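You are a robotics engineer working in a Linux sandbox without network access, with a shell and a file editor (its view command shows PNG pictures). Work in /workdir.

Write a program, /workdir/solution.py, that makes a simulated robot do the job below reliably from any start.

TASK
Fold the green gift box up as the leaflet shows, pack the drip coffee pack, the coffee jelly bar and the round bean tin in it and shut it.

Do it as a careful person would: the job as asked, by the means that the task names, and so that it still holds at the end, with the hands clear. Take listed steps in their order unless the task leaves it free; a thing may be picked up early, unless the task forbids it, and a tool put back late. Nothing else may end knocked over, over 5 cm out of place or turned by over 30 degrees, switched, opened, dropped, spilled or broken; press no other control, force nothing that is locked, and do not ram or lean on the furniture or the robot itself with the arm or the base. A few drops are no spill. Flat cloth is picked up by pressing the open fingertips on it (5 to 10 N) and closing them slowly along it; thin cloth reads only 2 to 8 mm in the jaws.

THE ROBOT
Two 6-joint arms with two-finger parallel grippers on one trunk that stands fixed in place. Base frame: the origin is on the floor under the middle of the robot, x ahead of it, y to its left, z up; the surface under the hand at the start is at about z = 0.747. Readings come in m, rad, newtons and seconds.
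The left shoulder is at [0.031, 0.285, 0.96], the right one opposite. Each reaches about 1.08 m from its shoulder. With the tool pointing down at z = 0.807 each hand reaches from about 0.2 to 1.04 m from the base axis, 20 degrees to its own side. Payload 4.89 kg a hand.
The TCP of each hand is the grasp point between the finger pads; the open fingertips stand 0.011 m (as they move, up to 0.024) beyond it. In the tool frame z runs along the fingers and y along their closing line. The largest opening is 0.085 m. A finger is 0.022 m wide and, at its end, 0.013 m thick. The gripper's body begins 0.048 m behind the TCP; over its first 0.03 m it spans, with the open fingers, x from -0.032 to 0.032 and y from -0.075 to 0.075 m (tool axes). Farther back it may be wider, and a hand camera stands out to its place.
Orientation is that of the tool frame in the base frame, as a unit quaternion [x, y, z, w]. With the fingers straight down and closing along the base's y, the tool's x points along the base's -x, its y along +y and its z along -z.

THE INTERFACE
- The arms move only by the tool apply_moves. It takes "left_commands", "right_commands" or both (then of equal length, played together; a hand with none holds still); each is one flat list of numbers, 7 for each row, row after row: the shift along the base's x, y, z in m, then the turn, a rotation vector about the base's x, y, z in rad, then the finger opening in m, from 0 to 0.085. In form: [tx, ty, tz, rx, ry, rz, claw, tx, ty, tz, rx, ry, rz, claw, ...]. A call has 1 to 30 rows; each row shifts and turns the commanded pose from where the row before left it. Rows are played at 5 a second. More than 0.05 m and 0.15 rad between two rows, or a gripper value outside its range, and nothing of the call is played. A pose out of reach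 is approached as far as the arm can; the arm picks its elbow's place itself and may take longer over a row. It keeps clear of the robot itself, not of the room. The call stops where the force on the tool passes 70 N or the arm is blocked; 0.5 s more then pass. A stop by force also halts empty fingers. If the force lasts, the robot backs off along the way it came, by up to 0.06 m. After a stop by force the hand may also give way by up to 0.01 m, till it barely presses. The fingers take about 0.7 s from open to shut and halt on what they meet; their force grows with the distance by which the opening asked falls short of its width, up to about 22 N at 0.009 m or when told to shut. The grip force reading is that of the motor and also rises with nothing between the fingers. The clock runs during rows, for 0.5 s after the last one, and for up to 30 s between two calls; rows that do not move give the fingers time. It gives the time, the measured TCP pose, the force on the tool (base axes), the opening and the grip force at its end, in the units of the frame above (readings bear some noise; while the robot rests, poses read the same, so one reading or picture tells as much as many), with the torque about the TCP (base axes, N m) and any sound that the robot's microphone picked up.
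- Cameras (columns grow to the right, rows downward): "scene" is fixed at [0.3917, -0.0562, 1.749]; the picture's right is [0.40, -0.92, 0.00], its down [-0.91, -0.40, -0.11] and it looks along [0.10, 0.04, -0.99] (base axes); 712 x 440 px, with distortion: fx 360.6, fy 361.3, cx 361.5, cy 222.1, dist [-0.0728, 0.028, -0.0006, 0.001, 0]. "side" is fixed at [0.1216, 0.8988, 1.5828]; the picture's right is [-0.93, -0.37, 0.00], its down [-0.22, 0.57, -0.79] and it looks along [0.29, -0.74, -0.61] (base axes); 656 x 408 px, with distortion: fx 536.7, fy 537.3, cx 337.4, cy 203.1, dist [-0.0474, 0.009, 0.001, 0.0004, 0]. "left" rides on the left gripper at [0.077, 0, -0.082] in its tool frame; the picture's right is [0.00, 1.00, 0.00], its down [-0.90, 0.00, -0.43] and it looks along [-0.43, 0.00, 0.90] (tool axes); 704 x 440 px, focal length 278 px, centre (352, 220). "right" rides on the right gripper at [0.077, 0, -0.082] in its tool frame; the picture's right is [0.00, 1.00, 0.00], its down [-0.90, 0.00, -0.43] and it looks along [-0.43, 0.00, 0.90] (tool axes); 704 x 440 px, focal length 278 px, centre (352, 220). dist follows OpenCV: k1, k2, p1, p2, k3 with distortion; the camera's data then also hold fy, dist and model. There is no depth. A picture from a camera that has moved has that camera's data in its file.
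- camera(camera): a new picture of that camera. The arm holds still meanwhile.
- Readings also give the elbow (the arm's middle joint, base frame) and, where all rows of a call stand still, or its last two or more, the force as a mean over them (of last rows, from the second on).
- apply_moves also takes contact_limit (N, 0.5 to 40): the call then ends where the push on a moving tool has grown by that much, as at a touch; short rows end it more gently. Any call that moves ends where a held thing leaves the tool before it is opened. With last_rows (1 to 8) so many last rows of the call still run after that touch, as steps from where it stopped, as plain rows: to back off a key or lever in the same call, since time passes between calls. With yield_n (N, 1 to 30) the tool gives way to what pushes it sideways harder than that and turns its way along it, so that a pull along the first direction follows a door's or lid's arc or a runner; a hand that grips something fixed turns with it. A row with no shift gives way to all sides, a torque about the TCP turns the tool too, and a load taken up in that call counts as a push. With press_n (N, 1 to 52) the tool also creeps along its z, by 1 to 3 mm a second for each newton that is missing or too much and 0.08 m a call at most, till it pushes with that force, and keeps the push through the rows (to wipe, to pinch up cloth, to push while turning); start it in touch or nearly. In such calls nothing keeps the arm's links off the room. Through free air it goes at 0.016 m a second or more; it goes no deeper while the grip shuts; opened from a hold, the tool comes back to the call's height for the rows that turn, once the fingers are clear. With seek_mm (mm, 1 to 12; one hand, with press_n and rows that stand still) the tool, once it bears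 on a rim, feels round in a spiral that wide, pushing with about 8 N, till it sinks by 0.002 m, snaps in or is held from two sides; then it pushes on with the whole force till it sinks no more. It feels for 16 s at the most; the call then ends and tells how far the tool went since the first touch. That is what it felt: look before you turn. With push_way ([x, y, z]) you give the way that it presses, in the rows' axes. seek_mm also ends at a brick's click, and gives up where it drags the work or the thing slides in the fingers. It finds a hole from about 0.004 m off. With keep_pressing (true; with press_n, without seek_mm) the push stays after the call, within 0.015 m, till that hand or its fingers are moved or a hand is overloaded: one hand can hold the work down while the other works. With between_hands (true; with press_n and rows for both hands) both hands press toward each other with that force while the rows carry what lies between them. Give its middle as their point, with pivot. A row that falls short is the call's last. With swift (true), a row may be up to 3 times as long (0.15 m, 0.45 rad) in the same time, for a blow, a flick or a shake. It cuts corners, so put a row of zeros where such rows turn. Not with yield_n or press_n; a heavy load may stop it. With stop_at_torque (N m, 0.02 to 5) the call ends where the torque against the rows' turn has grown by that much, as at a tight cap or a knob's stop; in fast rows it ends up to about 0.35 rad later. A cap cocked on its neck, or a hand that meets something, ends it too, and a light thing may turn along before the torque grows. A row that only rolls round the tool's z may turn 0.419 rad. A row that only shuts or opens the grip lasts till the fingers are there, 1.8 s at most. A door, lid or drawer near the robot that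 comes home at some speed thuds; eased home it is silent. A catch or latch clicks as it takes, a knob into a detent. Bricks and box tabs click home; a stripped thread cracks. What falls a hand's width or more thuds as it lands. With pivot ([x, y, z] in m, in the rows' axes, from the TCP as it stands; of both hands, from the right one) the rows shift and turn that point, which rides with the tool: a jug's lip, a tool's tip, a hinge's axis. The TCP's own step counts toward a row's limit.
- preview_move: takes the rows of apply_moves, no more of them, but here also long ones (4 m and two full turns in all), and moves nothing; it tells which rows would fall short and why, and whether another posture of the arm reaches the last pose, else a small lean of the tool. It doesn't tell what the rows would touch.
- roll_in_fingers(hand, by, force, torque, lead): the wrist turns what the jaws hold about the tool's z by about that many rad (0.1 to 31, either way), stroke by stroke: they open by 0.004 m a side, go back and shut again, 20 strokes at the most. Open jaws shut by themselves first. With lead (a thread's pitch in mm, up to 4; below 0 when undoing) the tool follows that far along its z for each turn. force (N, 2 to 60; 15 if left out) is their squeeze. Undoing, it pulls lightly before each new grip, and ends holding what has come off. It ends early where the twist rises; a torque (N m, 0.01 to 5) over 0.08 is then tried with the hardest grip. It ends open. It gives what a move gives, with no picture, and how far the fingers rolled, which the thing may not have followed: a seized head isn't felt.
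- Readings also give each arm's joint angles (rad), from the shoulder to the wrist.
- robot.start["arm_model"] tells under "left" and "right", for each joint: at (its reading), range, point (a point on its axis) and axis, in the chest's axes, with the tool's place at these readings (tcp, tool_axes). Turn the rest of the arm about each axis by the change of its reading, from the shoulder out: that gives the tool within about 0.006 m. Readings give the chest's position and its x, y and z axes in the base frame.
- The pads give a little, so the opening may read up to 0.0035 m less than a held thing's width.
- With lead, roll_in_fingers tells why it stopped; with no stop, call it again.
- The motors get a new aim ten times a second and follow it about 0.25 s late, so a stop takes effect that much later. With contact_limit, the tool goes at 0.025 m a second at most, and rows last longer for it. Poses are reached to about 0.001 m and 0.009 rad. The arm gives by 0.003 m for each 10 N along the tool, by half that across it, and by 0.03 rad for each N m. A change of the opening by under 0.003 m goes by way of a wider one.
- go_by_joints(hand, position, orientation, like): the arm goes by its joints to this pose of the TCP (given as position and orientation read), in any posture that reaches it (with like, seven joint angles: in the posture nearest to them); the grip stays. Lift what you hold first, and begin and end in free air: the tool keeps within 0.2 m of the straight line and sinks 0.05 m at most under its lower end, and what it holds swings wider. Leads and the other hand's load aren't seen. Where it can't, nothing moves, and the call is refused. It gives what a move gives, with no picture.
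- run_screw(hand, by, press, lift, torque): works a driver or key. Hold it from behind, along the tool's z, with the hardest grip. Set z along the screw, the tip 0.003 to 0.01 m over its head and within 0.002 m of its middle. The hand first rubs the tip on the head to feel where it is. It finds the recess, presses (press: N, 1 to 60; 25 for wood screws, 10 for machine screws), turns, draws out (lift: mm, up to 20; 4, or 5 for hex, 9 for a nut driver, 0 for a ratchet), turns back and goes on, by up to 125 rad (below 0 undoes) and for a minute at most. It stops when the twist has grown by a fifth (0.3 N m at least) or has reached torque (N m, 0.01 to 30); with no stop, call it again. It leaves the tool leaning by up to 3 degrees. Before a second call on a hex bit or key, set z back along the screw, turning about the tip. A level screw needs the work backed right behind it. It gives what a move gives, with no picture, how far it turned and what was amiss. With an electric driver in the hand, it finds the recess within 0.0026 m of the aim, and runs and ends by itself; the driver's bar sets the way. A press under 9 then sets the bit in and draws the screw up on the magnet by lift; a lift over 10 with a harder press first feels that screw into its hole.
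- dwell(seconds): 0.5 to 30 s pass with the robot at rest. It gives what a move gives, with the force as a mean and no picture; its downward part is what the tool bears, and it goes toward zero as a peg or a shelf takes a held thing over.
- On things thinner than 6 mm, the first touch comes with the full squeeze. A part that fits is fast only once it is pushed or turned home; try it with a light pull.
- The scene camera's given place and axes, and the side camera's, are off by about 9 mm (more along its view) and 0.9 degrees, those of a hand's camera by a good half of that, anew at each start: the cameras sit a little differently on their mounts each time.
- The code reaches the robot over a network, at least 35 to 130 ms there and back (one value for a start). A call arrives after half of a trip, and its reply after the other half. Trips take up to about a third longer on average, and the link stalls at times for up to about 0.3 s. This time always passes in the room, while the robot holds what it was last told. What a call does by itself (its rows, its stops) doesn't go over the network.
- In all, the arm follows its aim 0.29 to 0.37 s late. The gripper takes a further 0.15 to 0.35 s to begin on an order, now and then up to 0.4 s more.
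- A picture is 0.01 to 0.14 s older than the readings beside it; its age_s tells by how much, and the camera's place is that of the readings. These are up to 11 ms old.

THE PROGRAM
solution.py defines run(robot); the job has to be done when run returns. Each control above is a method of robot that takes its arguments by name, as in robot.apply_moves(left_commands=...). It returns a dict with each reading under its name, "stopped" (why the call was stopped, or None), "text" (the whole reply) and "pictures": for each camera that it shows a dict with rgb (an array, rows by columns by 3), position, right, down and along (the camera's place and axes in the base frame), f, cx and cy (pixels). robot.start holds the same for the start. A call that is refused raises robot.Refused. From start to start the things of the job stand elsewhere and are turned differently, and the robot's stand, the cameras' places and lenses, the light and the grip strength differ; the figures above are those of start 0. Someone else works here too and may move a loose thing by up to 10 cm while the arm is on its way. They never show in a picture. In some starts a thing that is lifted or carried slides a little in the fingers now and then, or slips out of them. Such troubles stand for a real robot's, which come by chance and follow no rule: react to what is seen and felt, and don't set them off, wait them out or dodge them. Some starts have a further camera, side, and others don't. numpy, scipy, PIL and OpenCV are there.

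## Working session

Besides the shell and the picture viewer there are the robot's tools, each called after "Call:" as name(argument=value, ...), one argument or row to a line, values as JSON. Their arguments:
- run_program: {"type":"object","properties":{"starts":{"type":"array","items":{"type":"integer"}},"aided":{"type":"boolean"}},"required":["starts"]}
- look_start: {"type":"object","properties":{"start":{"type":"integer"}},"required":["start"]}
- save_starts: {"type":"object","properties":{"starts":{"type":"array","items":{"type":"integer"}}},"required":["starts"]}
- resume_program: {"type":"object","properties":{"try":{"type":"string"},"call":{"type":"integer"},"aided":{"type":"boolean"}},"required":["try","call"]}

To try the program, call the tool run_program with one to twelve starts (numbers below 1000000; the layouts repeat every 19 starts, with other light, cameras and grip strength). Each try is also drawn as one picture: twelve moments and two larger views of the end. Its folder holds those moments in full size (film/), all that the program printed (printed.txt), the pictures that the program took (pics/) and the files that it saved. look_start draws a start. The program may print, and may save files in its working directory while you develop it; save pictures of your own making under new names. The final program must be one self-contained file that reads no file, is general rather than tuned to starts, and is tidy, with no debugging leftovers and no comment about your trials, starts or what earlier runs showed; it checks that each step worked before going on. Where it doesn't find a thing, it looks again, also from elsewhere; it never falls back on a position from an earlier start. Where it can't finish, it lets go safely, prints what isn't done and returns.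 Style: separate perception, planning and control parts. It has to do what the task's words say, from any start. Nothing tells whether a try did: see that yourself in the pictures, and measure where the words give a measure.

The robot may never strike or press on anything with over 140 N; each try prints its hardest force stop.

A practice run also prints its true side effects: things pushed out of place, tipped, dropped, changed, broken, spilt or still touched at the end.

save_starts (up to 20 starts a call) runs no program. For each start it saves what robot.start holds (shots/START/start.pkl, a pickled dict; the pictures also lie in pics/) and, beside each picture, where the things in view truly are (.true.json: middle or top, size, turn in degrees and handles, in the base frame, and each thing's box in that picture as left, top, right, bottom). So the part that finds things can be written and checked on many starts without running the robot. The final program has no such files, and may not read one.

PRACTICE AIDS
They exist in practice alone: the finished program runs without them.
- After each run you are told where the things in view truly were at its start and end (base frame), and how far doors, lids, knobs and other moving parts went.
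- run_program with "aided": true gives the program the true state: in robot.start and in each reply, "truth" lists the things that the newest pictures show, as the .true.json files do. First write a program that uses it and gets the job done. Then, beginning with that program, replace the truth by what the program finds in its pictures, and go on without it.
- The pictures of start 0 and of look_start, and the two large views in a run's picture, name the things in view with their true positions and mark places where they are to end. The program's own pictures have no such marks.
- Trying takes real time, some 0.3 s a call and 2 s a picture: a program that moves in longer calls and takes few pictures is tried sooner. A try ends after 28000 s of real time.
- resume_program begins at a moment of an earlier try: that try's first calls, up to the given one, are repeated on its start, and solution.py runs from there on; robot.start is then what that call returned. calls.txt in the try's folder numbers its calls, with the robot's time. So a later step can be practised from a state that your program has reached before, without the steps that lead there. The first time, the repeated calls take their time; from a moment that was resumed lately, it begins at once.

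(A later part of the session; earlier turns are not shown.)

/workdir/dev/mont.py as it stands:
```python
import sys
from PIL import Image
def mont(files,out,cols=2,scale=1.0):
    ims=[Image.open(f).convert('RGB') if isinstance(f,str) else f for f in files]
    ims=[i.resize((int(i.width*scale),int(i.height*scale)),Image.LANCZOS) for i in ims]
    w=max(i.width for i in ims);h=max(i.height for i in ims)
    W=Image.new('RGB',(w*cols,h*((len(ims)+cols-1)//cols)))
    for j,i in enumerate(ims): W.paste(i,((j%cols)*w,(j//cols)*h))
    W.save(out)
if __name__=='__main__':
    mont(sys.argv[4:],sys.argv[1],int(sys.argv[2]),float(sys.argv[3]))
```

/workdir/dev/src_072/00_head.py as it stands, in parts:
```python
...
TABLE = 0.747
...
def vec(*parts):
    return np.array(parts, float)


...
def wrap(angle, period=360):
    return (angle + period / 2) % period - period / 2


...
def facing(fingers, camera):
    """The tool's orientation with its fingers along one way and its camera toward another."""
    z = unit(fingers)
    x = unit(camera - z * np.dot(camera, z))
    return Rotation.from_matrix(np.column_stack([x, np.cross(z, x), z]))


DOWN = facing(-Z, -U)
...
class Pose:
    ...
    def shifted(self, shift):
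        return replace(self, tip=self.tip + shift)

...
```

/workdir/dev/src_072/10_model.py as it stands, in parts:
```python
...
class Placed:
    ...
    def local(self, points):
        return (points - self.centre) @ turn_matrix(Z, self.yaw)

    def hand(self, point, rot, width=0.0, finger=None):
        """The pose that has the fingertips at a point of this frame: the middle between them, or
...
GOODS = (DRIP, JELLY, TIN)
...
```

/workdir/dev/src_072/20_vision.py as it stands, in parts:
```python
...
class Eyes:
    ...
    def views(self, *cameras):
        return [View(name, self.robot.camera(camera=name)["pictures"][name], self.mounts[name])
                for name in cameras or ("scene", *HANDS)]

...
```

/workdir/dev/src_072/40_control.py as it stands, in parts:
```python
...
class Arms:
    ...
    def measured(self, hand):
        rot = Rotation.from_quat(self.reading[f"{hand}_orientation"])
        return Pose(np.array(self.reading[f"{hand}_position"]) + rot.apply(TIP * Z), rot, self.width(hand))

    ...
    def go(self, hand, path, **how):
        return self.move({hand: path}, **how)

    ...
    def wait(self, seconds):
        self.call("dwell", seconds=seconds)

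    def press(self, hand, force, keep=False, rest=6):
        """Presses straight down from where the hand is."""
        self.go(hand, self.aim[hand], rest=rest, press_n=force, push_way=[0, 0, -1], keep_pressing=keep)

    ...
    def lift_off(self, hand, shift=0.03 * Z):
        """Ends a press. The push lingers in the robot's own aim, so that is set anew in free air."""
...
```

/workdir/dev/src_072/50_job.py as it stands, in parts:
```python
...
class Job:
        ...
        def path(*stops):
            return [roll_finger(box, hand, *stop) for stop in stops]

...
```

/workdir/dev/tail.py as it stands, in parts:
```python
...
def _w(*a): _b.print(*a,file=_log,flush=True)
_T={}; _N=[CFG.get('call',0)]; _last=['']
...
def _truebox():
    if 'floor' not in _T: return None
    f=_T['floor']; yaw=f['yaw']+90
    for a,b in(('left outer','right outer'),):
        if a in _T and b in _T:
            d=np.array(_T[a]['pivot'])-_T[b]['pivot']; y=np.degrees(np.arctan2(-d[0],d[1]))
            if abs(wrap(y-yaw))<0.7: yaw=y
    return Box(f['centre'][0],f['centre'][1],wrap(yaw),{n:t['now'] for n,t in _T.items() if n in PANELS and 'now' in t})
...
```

```bash
cd /workdir; cat src/40_control.py src/60_run.py; sed -n 290,315p src/50_job.py; cat dev/tail.py; cat dev/build.sh; ls runs | tail -30; ls runs/072_start265 runs/072_start265/film; tail -30 runs/072_start265/printed.txt
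```

```text
# ======================================================================================
# Control
# ======================================================================================

ROW_TIME, MOST_ROWS = 0.2, 30


class Mishap(Exception):
    """A move, a grip or a look did not go as planned; the step may be tried again."""


class Arms:
    """Moves the hands through poses, and keeps track of what they were last told and what they felt."""

    def __init__(self, robot):
        self.robot, self.reading, self.clicks = robot, robot.start, 0
        self.aim = {hand: self.measured(hand).opened(min(WIDE, self.width(hand))) for hand in HANDS}

    def measured(self, hand):
        rot = Rotation.from_quat(self.reading[f"{hand}_orientation"])
        return Pose(np.array(self.reading[f"{hand}_position"]) + rot.apply(TIP * Z), rot, self.width(hand))

    def width(self, hand):
        return max(0.0, float(self.reading[f"{hand}_width"]))

    def call(self, control, **arguments):
        try:
            self.reading = getattr(self.robot, control)(**arguments)
        except self.robot.Refused as refusal:
            raise Mishap(f"{control} was refused: {refusal}") from refusal
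        self.clicks += sum(line.count("click") for line in self.reading["text"].splitlines() if "heard" in line)

    def rows(self, paths, speed, spin):
        """The paths cut into rows of poses, in step with each other and led by the present aims."""
        rows = [{hand: self.aim[hand] for hand in paths}]
        for goals in zip(*paths.values()):
            starts, goals = rows[-1], dict(zip(paths, goals))
            time = max(max(np.linalg.norm(goals[hand].tip - starts[hand].tip) / speed,
                           np.degrees((goals[hand].rot * starts[hand].rot.inv()).magnitude()) / spin) for hand in paths)
            count = max(1, int(np.ceil(time / ROW_TIME - 1e-6)))
            rows += [{hand: starts[hand].toward(goals[hand], (i + 1) / count) for hand in paths} for i in range(count)]
        return rows

    def play(self, rows, options):
        commands = {f"{hand}_commands": [float(number) for last, row in zip(rows, rows[1:]) for number in (
            *(row[hand].tcp - last[hand].tcp), *(row[hand].rot * last[hand].rot.inv()).as_rotvec(), row[hand].width)]
            for hand in rows[0]}
        self.call("apply_moves", **commands, **options)
        stopped, fell_short = self.reading["stopped"], "out of reach" in self.reading["text"]
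        for hand, pose in rows[-1].items():
            on_course = not (stopped or fell_short or "press_n" in options)
            self.aim[hand] = pose if on_course else self.measured(hand).opened(pose.width)
        if fell_short and any(np.linalg.norm(pose.tcp - self.aim[hand].tcp) > 0.004 for hand, pose in rows[-1].items()):
            raise Mishap("a pose was out of reach")
        return stopped

    def move(self, paths, speed=0.22, spin=40, rest=0, carrying=False, **options):
        """Moves the hands, each to a pose or through a list of poses. Returns whether a touch ended the move."""
        paths = {hand: path if isinstance(path, list) else [path] for hand, path in paths.items()}
        rows = self.rows({hand: path + path[-1:] * rest for hand, path in paths.items()}, speed, spin)
        while len(rows) > 1:
            stopped = self.play(rows[:MOST_ROWS + 1], options)
            if not stopped:
                rows = rows[MOST_ROWS:]
            elif "as much as was asked" in stopped:
                return True
            elif "left the tool" in stopped and not carrying:
                # Card that slides out from between the fingers ends the call too: go on with the rest.
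                played = int(re.search(r"row (\d+)", stopped).group(1))
                rest_of_rows = rows[min(played + 1, len(rows) - 1):]
                rows = self.rows({hand: [row[hand] for row in rest_of_rows] for hand in paths}, speed, spin)
            else:
                raise Mishap(stopped.split(";")[0])
        return False

    def go(self, hand, path, **how):
        return self.move({hand: path}, **how)

    def shift(self, hand, shift, **how):
        return self.go(hand, self.aim[hand].shifted(shift), **how)

    def grip(self, hand, width, **how):
        self.go(hand, self.aim[hand].opened(width), rest=3, **how)

    def wait(self, seconds):
        self.call("dwell", seconds=seconds)

    def press(self, hand, force, keep=False, rest=6):
        """Presses straight down from where the hand is."""
        self.go(hand, self.aim[hand], rest=rest, press_n=force, push_way=[0, 0, -1], keep_pressing=keep)

    def at_level(self, hand, height):
        """The hand's present aim, taken straight up or down to a height in the base frame."""
        return self.aim[hand].shifted((height - self.aim[hand].tip[2]) * Z)

    def hold_down(self, hand, pose, force):
        """Sets a fingertip down from just above a pose and keeps it pressing."""
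        self.go(hand, pose.shifted(0.012 * Z))
        self.go(hand, pose.shifted(0.002 * Z), speed=0.05)
        self.press(hand, force, keep=True)

    def lift_off(self, hand, shift=0.03 * Z):
        """Ends a press. The push lingers in the robot's own aim, so that is set anew in free air."""
        self.shift(hand, shift)
        pose = self.measured(hand).opened(self.aim[hand].width)
        self.call("go_by_joints", hand=hand, position=pose.tcp.tolist(), orientation=pose.rot.as_quat().tolist(),
                  like=list(self.reading[f"{hand}_joint angles"]))
        self.aim[hand] = pose


def run(robot):
    job = Job(robot)
    steps = job.steps()
    for done, (what, action, folds) in enumerate(steps):
        try:
            job.attempt(action, folds)
        except Mishap as mishap:
            with suppress(Mishap):
                job.withdraw()
            print(f"Could not {what}: {mishap}.")
            print("Not done: " + "; ".join(what for what, _, _ in steps[done:]) + ".")
            return
    print("The box is folded, packed and shut.")
        route = self.layout.route(self.box, goal)
        hand = "left" if np.mean([stop.point(-FLOOR_U, 0, 0)[1] for stop in route]) > goal.y else "right"
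        span = route[-1].yaw - route[0].yaw
        roll = min((-90, 90), key=lambda roll: abs(wrap(self.box.yaw - SIDE[hand] * roll) + span / 2))
        self.arms.go(OTHER[hand], lookout(goal, OTHER[hand], 0.33))
        self.hold_front(hand, 90, out=0, roll=roll)
        self.slide(self.layout.route(self.box, goal))
        self.expect({"front": 55})
        self.look("front")
        check(distance(self.box, goal) < 0.03 and abs(self.box.yaw) < 5, "the blank did not arrive")

    def slide(self, route):
        """Takes the box by its pinched front wall through these places, and lets go."""
        grip = self.arms.aim[self.holder]
        self.arms.go(self.holder, [carried(grip, self.box, stop) for stop in route], speed=0.08, spin=25)
        self.box = replace(self.box, x=route[-1].x, y=route[-1].y, yaw=wrap(route[-1].yaw))
        self.let_front_go()
        self.park()

    def fold_walls(self):
        """Sets both creases by folding them far past upright and waiting, since the card springs back. The back
        crease is folded by carrying the floor over it while the lid is held flat."""
        arms, hand, other = self.arms, "right", "left"
        self.hold_front(hand, 90)
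        if self.box.value("back") < 50:
            arms.go(other, lid_hold(self.box, other).shifted(0.13 * Z))
# ---------------------------------------------------------------- development tail
import builtins as _b, sys as _sys, pickle as _pk, os as _os, traceback as _tb, time as _time, json as _json
_log=open('log.txt','a')
def print(*a): _b.print('!!',*a,file=_log,flush=True)
def _w(*a): _b.print(*a,file=_log,flush=True)
_T={}; _N=[CFG.get('call',0)]; _last=['']
def _short(n):
    n=n.replace('green gift box','').strip()
    return {'':'floor','front wall':'front','back wall':'back','tuck flap':'tuck'}.get(n,n.replace('lid wing','wing').replace('outer wall','outer').replace('wall top','bridge').replace('inner wall','inner'))
def _ab(n): return ''.join(w[0] for w in n.split()) if ' ' in n else 'lid' if n=='lid' else n[:2]
def _note(r):
    for t in r.get('truth') or []: _T[_short(t['name'])]=t
def _truebox():
    if 'floor' not in _T: return None
    f=_T['floor']; yaw=f['yaw']+90
    for a,b in(('left outer','right outer'),):
        if a in _T and b in _T:
            d=np.array(_T[a]['pivot'])-_T[b]['pivot']; y=np.degrees(np.arctan2(-d[0],d[1]))
            if abs(wrap(y-yaw))<0.7: yaw=y
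    return Box(f['centre'][0],f['centre'][1],wrap(yaw),{n:t['now'] for n,t in _T.items() if n in PANELS and 'now' in t})
def _where():
    f=_sys._getframe(2); out=[]
    while f:
        if isinstance(f.f_locals.get('self'),Job) and f.f_code.co_name not in('attempt','<lambda>'): out.append(f'{f.f_code.co_name}:{f.f_lineno}')
        f=f.f_back
    return '<'.join(out[:2])
_prev={}
class _Spy:
    def __init__(s,robot): s.r=robot; s.start=robot.start; s.Refused=robot.Refused; _note(robot.start)
    def __getattr__(s,name):
        def f(**k):
            _N[0]+=1; r=getattr(s.r,name)(**k); _note(r)
            if name=='camera':
                p=r['pictures'][k['camera']]; p['_n']=_N[0]; return r
            hs=[h for h in HANDS if h+'_commands' in k or k.get('hand')==h]
            line=f"  {_N[0]} {r['t']:.0f}s {_where()} "+' '.join(f"{h[0].upper()}{np.round(r[h+'_force']).astype(int).tolist()}w{r[h+'_width']*1e3:.1f}".replace(' ','') for h in hs)
            b=_truebox()
            if b is not None:
                now={'x':round(b.x*1e3),'y':round(b.y*1e3),'yaw':round(b.yaw),'tilt':_T['floor'].get('tilt',0),**{_ab(n):round(a) for n,a in b.folds.items()}}
                for kd in GOODS:
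                    if kd.name in _T: t=_T[kd.name]; now[kd.name.split()[-2][:3]]=(*[round(x*1e3) for x in t['centre'][:2]],round(t['centre'][2]*1e3-747),round(t['yaw']),t.get('tilt',0))
                ch={n:a for n,a in now.items() if n not in _prev or np.abs(np.subtract(a,_prev[n])).max()>=2}; _prev.update(ch)
                line+=' '+' '.join(f'{n}={a}'.replace(' ','') for n,a in ch.items())
            _w(line)
            for l in r['text'].split('\n'):
                if l.split(':')[0].split('_')[0] not in('t','left','right','chest position','chest axes','stops so far') and 'joints allow' not in l and 'as much as was asked' not in l and l!=_last[0]:
                    _w('   >>',l[:260])
                    if 'hardest' in l: _last[0]=l
            return r
        return f
_fit=fit_box
def fit_box(views,box,unsure,far=False):
    t0=_time.time(); out=_fit(views,box,unsure,far); b=out[0]; t=_truebox()
    line=f"LOOK {_N[0]} {_where()} {'FAR ' if far else ''}ag{out[1]:.2f} d{out[2]*1e3:.1f} "
    if t is not None:
        e=t.local(b.centre)*1e3; line+=f"e({e[0]:.1f},{e[1]:.1f},{wrap(b.yaw-t.yaw):.1f}) "+' '.join(f"{_ab(n)}={b.value(n):.0f}/{a:.0f}" for n,a in t.folds.items() if n in unsure or abs(b.value(n)-a)>6)
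    else: line+=f"({b.x*1e3:.0f},{b.y*1e3:.0f},{b.yaw:.1f}) "+' '.join(f"{_ab(n)}={b.value(n):.0f}" for n in unsure)
    _w(line)
    with open('looks.jsonl','a') as f: f.write(_json.dumps(dict(call=_N[0],where=_where(),pics=[(v._n,v.name,v.mount.tolist()) for v in views],prior=vars(box),unsure=unsure,far=far,got=vars(b),true=t and vars(t)),default=float)+'\n')
    return out
_vi=View.__init__
def _vinit(s,name,picture,mount): _vi(s,name,picture,mount); s._n=picture.get('_n',0)
View.__init__=_vinit
_fg=find_good
def find_good(views,kind,region,*a):
    g=_fg(views,kind,region,*a); t=_T.get(kind.name)
    line=f"GOOD {_N[0]} {kind.name.split()[-2]} "
    if g is None: line+='none'
    else: line+=f"({g.x*1e3:.0f},{g.y*1e3:.0f},{g.yaw:.0f}){' SIDE' if g.kind.height>g.kind.width else ''} q{fit_good(views,g)[1]:.2f}"+(f" e({(g.x-t['centre'][0])*1e3:.1f},{(g.y-t['centre'][1])*1e3:.1f},{0 if kind.is_round else wrap(g.yaw-t['yaw'],180):.0f})" if t else '')
    _w(line); return g
_cal=Eyes.calibrate
def _calibrate(s,views):
    b=_cal(s,views); t=_truebox()
    _w('CAL',b and (round(b.x,4),round(b.y,4),round(b.yaw,2)),b and t and (np.round(t.local(b.centre)*1e3,1)[:2].tolist(),round(wrap(b.yaw-t.yaw),2)),[(v._n,v.name[0]) for v in views]); return b
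Eyes.calibrate=_calibrate
if CFG.get('split'):
    _mv=Arms.move
    def _move(s,paths,**k):
        global MOST_ROWS
        low=min(p.tip[2] for h,path in paths.items() for p in (path if isinstance(path,list) else [path])+[s.aim[h]])
        MOST_ROWS=CFG['split'] if low<TABLE+0.2 and not({'press_n','contact_limit'}&set(k)) else 30
        return _mv(s,paths,**k)
    Arms.move=_move
def run(robot):
    job=Job(_Spy(robot)); first=0; t0=_time.time()
    if 'state' in CFG:
        st=_pk.load(open(CFG['state'],'rb')); first=st['step']; job.eyes.mounts=st['mounts']; job.holder=st['holder']; _T.update(st['truth'])
        job.box=Box(**st['box']); job.layout=Layout(st['table'],Placed(0,st['y0'])); job.arms.aim={h:Pose(t,Rotation.from_quat(q),w) for h,(t,q,w) in st['aim'].items()}; y0=st['y0']
    if 'exp' in CFG:
        try: exec(open('/workdir/dev/'+CFG['exp']+'.py').read(),{**globals(),'job':job,'arms':job.arms})
        except Exception: _w('!! CRASH',_tb.format_exc())
        return
    steps=job.steps()
    for i,(what,action,folds) in list(enumerate(steps))[first:CFG.get('stop',99)]:
        _w(f'== {i} {what} call {_N[0]} real {_time.time()-t0:.0f}s')
        if i:
            if i==1: y0=job.box.y
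            _pk.dump(dict(step=i,call=_N[0],mounts=job.eyes.mounts,holder=job.holder,truth=_T,box=vars(job.box),table=job.layout.table,y0=y0,aim={h:(p.tip,p.rot.as_quat(),p.width) for h,p in job.arms.aim.items()}),open(f'state{i}.pkl','wb'))
        try: job.attempt(action,folds,CFG.get('tries',4))
        except Mishap as m:
            _w('!! FAILED',what,m); _b.print('FAILED',what)
            with suppress(Mishap): job.withdraw()
            return
        except Exception: _w('!! CRASH',_tb.format_exc()); _b.print('CRASH',what); return
    _w(f'== end call {_N[0]} real {_time.time()-t0:.0f}s'); _b.print('END')
if 'drop' in CFG:
    # drop={'coffee':v,'jelly':v,'bean':v} or a seed: lets go of each good once, when it passes |v| on the last leg
    _pl=Arms.play; _dropped=set(); _run0=run
    def _play(s,rows,options):
        f=_sys._getframe(2); job=f.f_back.f_locals.get('self') if f.f_code.co_name=='go' else None
        if isinstance(job,Job) and job.carrier and f.f_back.f_code.co_name=='carry' and job.box.value('left inner')>70:
            h=job.carrier; k=job.load.kind; n=k.name.split()[-2]; vs=[job.box.local(r[h].tip)[1]*SIDE[h] for r in rows]
            D=CFG['drop']
            at=D.get(n) if isinstance(D,dict) else np.random.default_rng(int(abs(job.load.x)*1e5)+D).uniform(0.04,0.17)
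            if at is not None and n not in _dropped and vs[0]>0.19 and vs[-1]<0.05:
                _dropped.add(n); i=next(i for i,v in enumerate(vs) if v<at); _w('DROP',n,round(at,3),'row',i,round(vs[i],3))
                sh=job.box.way(0,SIDE[h]*(at-vs[i]),0)
                rows=[{h:(r[h].shifted(sh) if 0<j<len(rows)-1 else r[h]).opened(k.width+0.012 if j>=i else 0.0)} if j else r for j,r in enumerate(rows)]
                rows=[rows[0],{h:rows[0][h].toward(rows[1][h],0.5).opened(0.0)}]+rows[1:-1]+[{h:rows[-2][h].toward(rows[-1][h],0.5)},rows[-1]]
                _pl(s,rows,options); s.grip(h,0.0); job.eyes.views('scene',OTHER[h]); return None
        return _pl(s,rows,options)
    Arms.play=_play
#!/bin/bash
# build.sh final | build.sh "stop=3,tries=2" | build.sh "stop=9" RUN STEP
cd /workdir; cat src/*.py > solution.py
[ "$1" = final ] && exit 0
X=""
if [ -n "$2" ]; then f=$(ls -d /workdir/runs/$2*/ | head -1)state$3.pkl; c=$(python3 -c "import pickle;print(pickle.load(open('$f','rb'))['call'])"); X="state='$f',call=$c,"; echo "resume $(basename $(dirname $f)) call $c"; fi
printf "\n\nCFG=dict($X$1)\n" >> solution.py; cat dev/tail.py >> solution.py
061_start205
061_start208
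061_start212
061_start215
061_start218
061_start222
061_start223
061_start226
062_start160
063_start160
064_start160
065_start160
066_start160
067_start160
068_start160
069_start160
070_start160
071_start160
072_start229
072_start230
072_start232
072_start233
072_start235
072_start236
072_start238
072_start240
072_start244
072_start247
072_start265
072_start280
runs/072_start265:
calls.txt
film
film.png
pics
printed.txt
solution.py

runs/072_start265/film:
00_0s.png
01_63s.png
02_148s.png
03_255s.png
04_348s.png
05_421s.png
06_501s.png
07_547s.png
08_584s.png
09_605s.png
10_664s.png
11_714s.png
The box is folded, packed and shut.
```

```bash
cd /workdir; tail -32 runs/072_start265/calls.txt | cut -c1-220; ls runs/072_start265/pics | tail -8; cat dev/e1.py | head -30; cat dev/end.py; cat dev/st.sh
```

```text
459 651.2 s apply_moves
460 651.2 s camera
461 651.3 s camera
462 651.4 s camera
463 655.8 s apply_moves
464 657.5 s apply_moves
465 659.6 s apply_moves
466 660.8 s apply_moves
467 661.7 s apply_moves
468 663.6 s apply_moves
469 663.6 s camera
470 663.7 s camera
471 663.8 s camera
472 669.1 s apply_moves
473 671.8 s apply_moves
474 679.3 s dwell
475 680.4 s apply_moves
476 682.5 s apply_moves
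477 684.3 s apply_moves
478 688.0 s apply_moves
479 688.0 s camera
480 688.1 s camera
481 688.2 s camera
482 696.1 s apply_moves
483 697.4 s apply_moves
484 705.9 s dwell
485 707.0 s apply_moves
486 709.9 s apply_moves
487 713.4 s dwell
488 713.4 s camera
489 713.5 s camera
490 713.6 s camera
509_right.json
509_right.png
516_scene.json
516_scene.png
517_left.json
517_left.png
518_right.json
518_right.png
job.place_box()
for kind in GOODS:
    try: job.park(); job.bring(job.find(kind)[0])
    except Mishap as m: job.withdraw()
    job.look(); arms.go('left',over_box(job.box,0)); job.eyes.views('left'); job.park(); job.look()
    b=_truebox()
    _w('LAND',*[f"{k.name.split()[-2]}:{np.round(b.local(np.array(_T[k.name]['centre']))*1e3).astype(int).tolist()} yaw{wrap(_T[k.name]['yaw']-b.yaw,180):.0f} tilt{_T[k.name].get('tilt',0)}" for k in GOODS])
import sys,glob,re
for d in sorted(glob.glob(f'/workdir/runs/{sys.argv[1]}*/')):
    last={}
    for l in open(d+'log.txt'):
        if re.match(r'\s+\d+ \d+s',l): last.update(re.findall(r' (\w+)=(\S+)',l))
    print('END',*[f'{k}={last.get(k)}' for k in('x','y','yaw','cof','jel','bea','lid','tu','lw','rw')])
#!/bin/bash
# st.sh RUN_startN STEP [lines] : one step's log, goods hidden unless G=1
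d=$(ls -d /workdir/runs/$1*/|head -1); echo "#### $(basename $d)"
sed -n "/^== $2 /,/^== $(($2+1)) /p" $d/log.txt | sed -E 's/<[a-z_]+:[0-9]+//; s/^ +//; s/ [0-9]+s / /; s/look:[0-9]+ //' | { [ -z "$G" ] && sed -E 's/ (cof|jel|bea)=\([^)]*\)//g' || cat; } | head -${3:-60} | tail -n +${4:-2} | cut -c1-${W:-140}
```

```bash
cd /workdir; cat > dev/e2.py <<'EOF'
job.eyes.views('scene','left','right')
def show(tag):
    b=_truebox()
    _w(tag,{n:round(a,1) for n,a in b.folds.items()},round(b.x,4),round(b.y,4),round(b.yaw,1))
    _w('   ',*[f"{k.name.split()[-2]}:{np.round(b.local(np.array(_T[k.name]['centre']))*1e3,1).tolist()} yaw{wrap(_T[k.name]['yaw']-b.yaw,180):.1f} tilt{_T[k.name].get('tilt',0)}" for k in GOODS if k.name in _T])
    return b
b=show('T0')
_w(_T['lid'],_T['tuck'])
job.box=b
# look at the front edge from the front-left
arms.go('left',[b.hand((0,0.2,0.2),DOWN,0.085)])
arms.go('left',[b.hand((-0.13,0.10,0.10),facing(vec(0.5,-0.5,-0.7),vec(-0.5,0.5,-0.7)*-1),0.085)])
job.eyes.views('left'); show('T1')
arms.go('left',[b.hand((-0.1,0.2,0.25),DOWN,0.085)])
for u in (-0.04,):
    p=b.hand((u,0,0.066),DOWN)
    arms.go('right',[p.shifted(0.1*Z),p.shifted(0.02*Z)])
    arms.go('right',p.shifted(0.0*Z),contact_limit=2); _w('tip',arms.measured('right').tip[2]-TABLE); job.eyes.views('scene','left'); show('touch')
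    for f in (3,6,10,15):
        arms.press('right',f,rest=10); _w('tip',f,arms.measured('right').tip[2]-TABLE); job.eyes.views('scene','left'); show(f'press{f}')
    arms.lift_off('right'); arms.wait(5); job.eyes.views('scene','left'); show('after')
EOF
dev/build.sh "exp='e2'"
```

```text
(no output)
```

Call:
resume_program(
  try="072_start265",
  call=490,
  aided=true,
)

```text
start 265: the program ran to its end; ended at 719 s after 1 calls; force stops 0; side effects: none; picture: runs/073_start265/film.png
truly, at the start (base frame, m): green gift box middle [0.549, 0.041, 0.748], turned -150.0 degrees; drip coffee pack middle [0.638, 0.278, 0.758], turned 162.0 degrees; green gift box inside top [0.551, 0.038, 0.749], turned -150.0 degrees; coffee jelly bar middle [0.491, 0.367, 0.757], turned 136.0 degrees; round bean tin middle [0.599, -0.309, 0.758], turned 116.0 degrees; green gift box right lid wing middle [0.546, -0.164, 0.748], turned to 0.0 degrees (shut 90.0, open 0.0); green gift box right back ear middle [0.495, -0.09, 0.748], turned to 0.0 degrees (shut 90.0, open 0.0); green gift box back wall middle [0.593, -0.034, 0.748], turned to -0.0 degrees (shut 90.0, open 0.0); green gift box lid middle [0.637, -0.109, 0.748], turned to -0.0 degrees (shut 90.0, open 0.0); green gift box right outer wall middle [0.443, -0.021, 0.748], turned to -0.0 degrees (shut 90.0, open 0.0); green gift box tuck flap middle [0.68, -0.181, 0.748], turned to -0.0 degrees (shut 90.0, open 0.0); green gift box right wall top middle [0.413, -0.038, 0.748], turned to -0.0 degrees (shut 90.0, open 0.0); green gift box right inner wall middle [0.384, -0.056, 0.748], turned to -0.0 degrees (shut 90.0, open 0.0); green gift box left lid wing middle [0.73, -0.056, 0.748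], turned to 0.0 degrees (shut 90.0, open 0.0); green gift box left back ear middle [0.69, 0.024, 0.748], turned to 0.0 degrees (shut 90.0, open 0.0); green gift box left front ear middle [0.602, 0.173, 0.748], turned to -0.0 degrees (shut 90.0, open 0.0)
truly, at the end (base frame, m): green gift box middle [0.604, 0.076, 0.748], turned -95.0 degrees; drip coffee pack middle [0.609, 0.13, 0.76], turned 174.0 degrees; green gift box inside top [0.608, 0.075, 0.749], turned -95.0 degrees; coffee jelly bar middle [0.591, 0.019, 0.759], turned 166.0 degrees; round bean tin middle [0.603, 0.067, 0.76], turned 112.0 degrees; green gift box left wall top middle [0.613, 0.164, 0.812], turned to 88.1 degrees (shut 90.0, open 0.0); green gift box right wall top middle [0.596, -0.013, 0.812], turned to 87.6 degrees (shut 90.0, open 0.0); green gift box left lid wing middle [0.611, 0.159, 0.796], turned to 88.9 degrees (shut 90.0, open 0.0); green gift box right lid wing middle [0.596, -0.007, 0.796], turned to 88.9 degrees (shut 90.0, open 0.0); green gift box left outer wall middle [0.613, 0.167, 0.78], turned to 89.6 degrees (shut 90.0, open 0.0); green gift box left inner wall middle [0.612, 0.161, 0.781], turned to 91.2 degrees (shut 90.0, open 0.0); green gift box right outer wall middle [0.596, -0.015, 0.78], turned to 89.6 degrees (shut 90.0, open 0.0); green gift box left front ear middle [0.581, 0.167, 0.778], turned to 89.5 degrees (shut 90.0, open 0.0); green gift box right back ear middle [0.628, -0.015, 0.779], turned to 89.5 degrees (shut 90.0, open 0.0); green gift box right inner wall middle [0.597, -0.01, 0.781], turned to 91.7 degrees (shut 90.0, open 0.0); green gift box left back ear middle [0.644, 0.161, 0.779], turned to 89.5 degrees (shut 90.0, open 0.0)
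truly, parts that move: green gift box right lid wing turns from 90 (shut) to 0 (open) degrees: 0 at the start, -8.3 to 93 on the way, 88.9 at the end; green gift box right back ear turns from 90 (shut) to 0 (open) degrees: 0 at the start, 0 to 138.5 on the way, 89.5 at the end; green gift box back wall turns from 90 (shut) to 0 (open) degrees: -0 at the start, -0 to 132.3 on the way, 88.4 at the end; green gift box lid turns from 90 (shut) to 0 (open) degrees: -0 at the start, -7.6 to 83.5 on the way, 83.3 at the end; green gift box right outer wall turns from 90 (shut) to 0 (open) degrees: -0 at the start, -0 to 90.4 on the way, 89.6 at the end; green gift box tuck flap turns from 90 (shut) to 0 (open) degrees: -0 at the start, -0 to 142.4 on the way, 95.1 at the end; green gift box right wall top turns from 90 (shut) to 0 (open) degrees: -0 at the start, -0.1 to 102.4 on the way, 87.6 at the end; green gift box right inner wall turns from 90 (shut) to 0 (open) degrees: -0 at the start, -0.1 to 92.5 on the way, 91.7 at the end
```

```bash
cd /workdir; cat runs/073_start265/log.txt | cut -c1-250 | head -30; cat runs/073_start265/printed.txt | tail; cat dev/chk.py; ls runs/072_start265/pics/*.png | sed 's/.*\///' | tail -75 | tr '\n' ' '
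```

```text
!! CRASH Traceback (most recent call last):
  File "solution.py", line 1800, in run
    try: exec(open('/workdir/dev/'+CFG['exp']+'.py').read(),{**globals(),'job':job,'arms':job.arms})
         ~~~~^^^^^^^^^^^^^^^^^^^^^^^^^^^^^^^^^^^^^^^^^^^^^^^^^^^^^^^^^^^^^^^^^^^^^^^^^^^^^^^^^^^^^^^
  File "<string>", line 1, in <module>
  File "solution.py", line 618, in views
    return [View(name, self.robot.camera(camera=name)["pictures"][name], self.mounts[name])
                                                                         ~~~~~~~~~~~^^^^^^
KeyError: 'scene'

# chk.py RUN : last look into the box and last look at the shut box, for every try
import sys,glob,json,os
import numpy as np
from PIL import Image,ImageDraw
sys.path.insert(0,'/workdir/dev'); from mont import mont
ims=[]
for d in sorted(glob.glob(f'/workdir/runs/{sys.argv[1]}*/'),key=lambda d:int(d.split('start')[1][:-1])):
    best=None
    for f in sorted(glob.glob(d+'pics/*_left.json')+glob.glob(d+'pics/*_right.json')):
        j=json.load(open(f)); p=j['position']
        if abs(p[2]-(0.747+0.165+0.024+0.082-0.0))<0.004 and abs(p[1]-0.06)<0.1 and abs(j['along'][1])<0.06 and abs(j['along'][0]-0.43)<0.03: best=f
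    a=Image.open(best.replace('.json','.png')).convert('RGB').crop((200,150,504,370)).rotate(0)
    b=Image.open(sorted(glob.glob(d+'pics/*_right.png'))[-1]).convert('RGB').crop((380,100,704,335)).resize((304,220))
    ImageDraw.Draw(a).text((3,3),d.split('start')[1][:-1]+' '+os.path.basename(best)[:3],fill='yellow'); ims+=[a,b]
mont(ims,'/workdir/dev/m.png',4,1.0)
346_scene.png 347_left.png 348_right.png 350_scene.png 351_left.png 352_right.png 356_scene.png 357_left.png 358_right.png 365_scene.png 366_left.png 367_right.png 369_scene.png 370_left.png 371_right.png 373_scene.png 374_left.png 375_right.png 377_left.png 379_left.png 385_scene.png 386_left.png 387_right.png 394_scene.png 395_left.png 396_right.png 402_scene.png 403_left.png 404_right.png 407_scene.png 408_left.png 409_right.png 411_scene.png 412_left.png 413_right.png 415_left.png 417_left.png 423_scene.png 424_left.png 425_right.png 432_scene.png 433_left.png 434_right.png 440_scene.png 441_left.png 442_right.png 445_scene.png 446_left.png 447_right.png 449_scene.png 450_left.png 451_right.png 453_right.png 455_right.png 461_scene.png 462_left.png 463_right.png 470_scene.png 471_left.png 472_right.png 475_scene.png 476_left.png 477_right.png 488_scene.png 489_left.png 490_right.png 497_scene.png 498_left.png 499_right.png 507_scene.png 508_left.png 509_right.png 516_scene.png 517_left.png 518_right.png 
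```

```bash
cd /workdir; cat > /tmp/m1.py <<'EOF'
import sys; sys.path.insert(0,'/workdir/dev')
from mont import mont
from PIL import Image,ImageDraw
d='/workdir/runs/072_start265/pics/'
ims=[]
for n in ['408_left','415_left','417_left','424_left','433_left','441_left','446_left','472_right']:
    a=Image.open(d+n+'.png').convert('RGB').crop((152,100,552,440)); ImageDraw.Draw(a).text((3,3),n,fill='yellow'); ims.append(a)
mont(ims,'/workdir/dev/m.png',4,1.0)
EOF
python3 /tmp/m1.py
```

```text
(no output)
```

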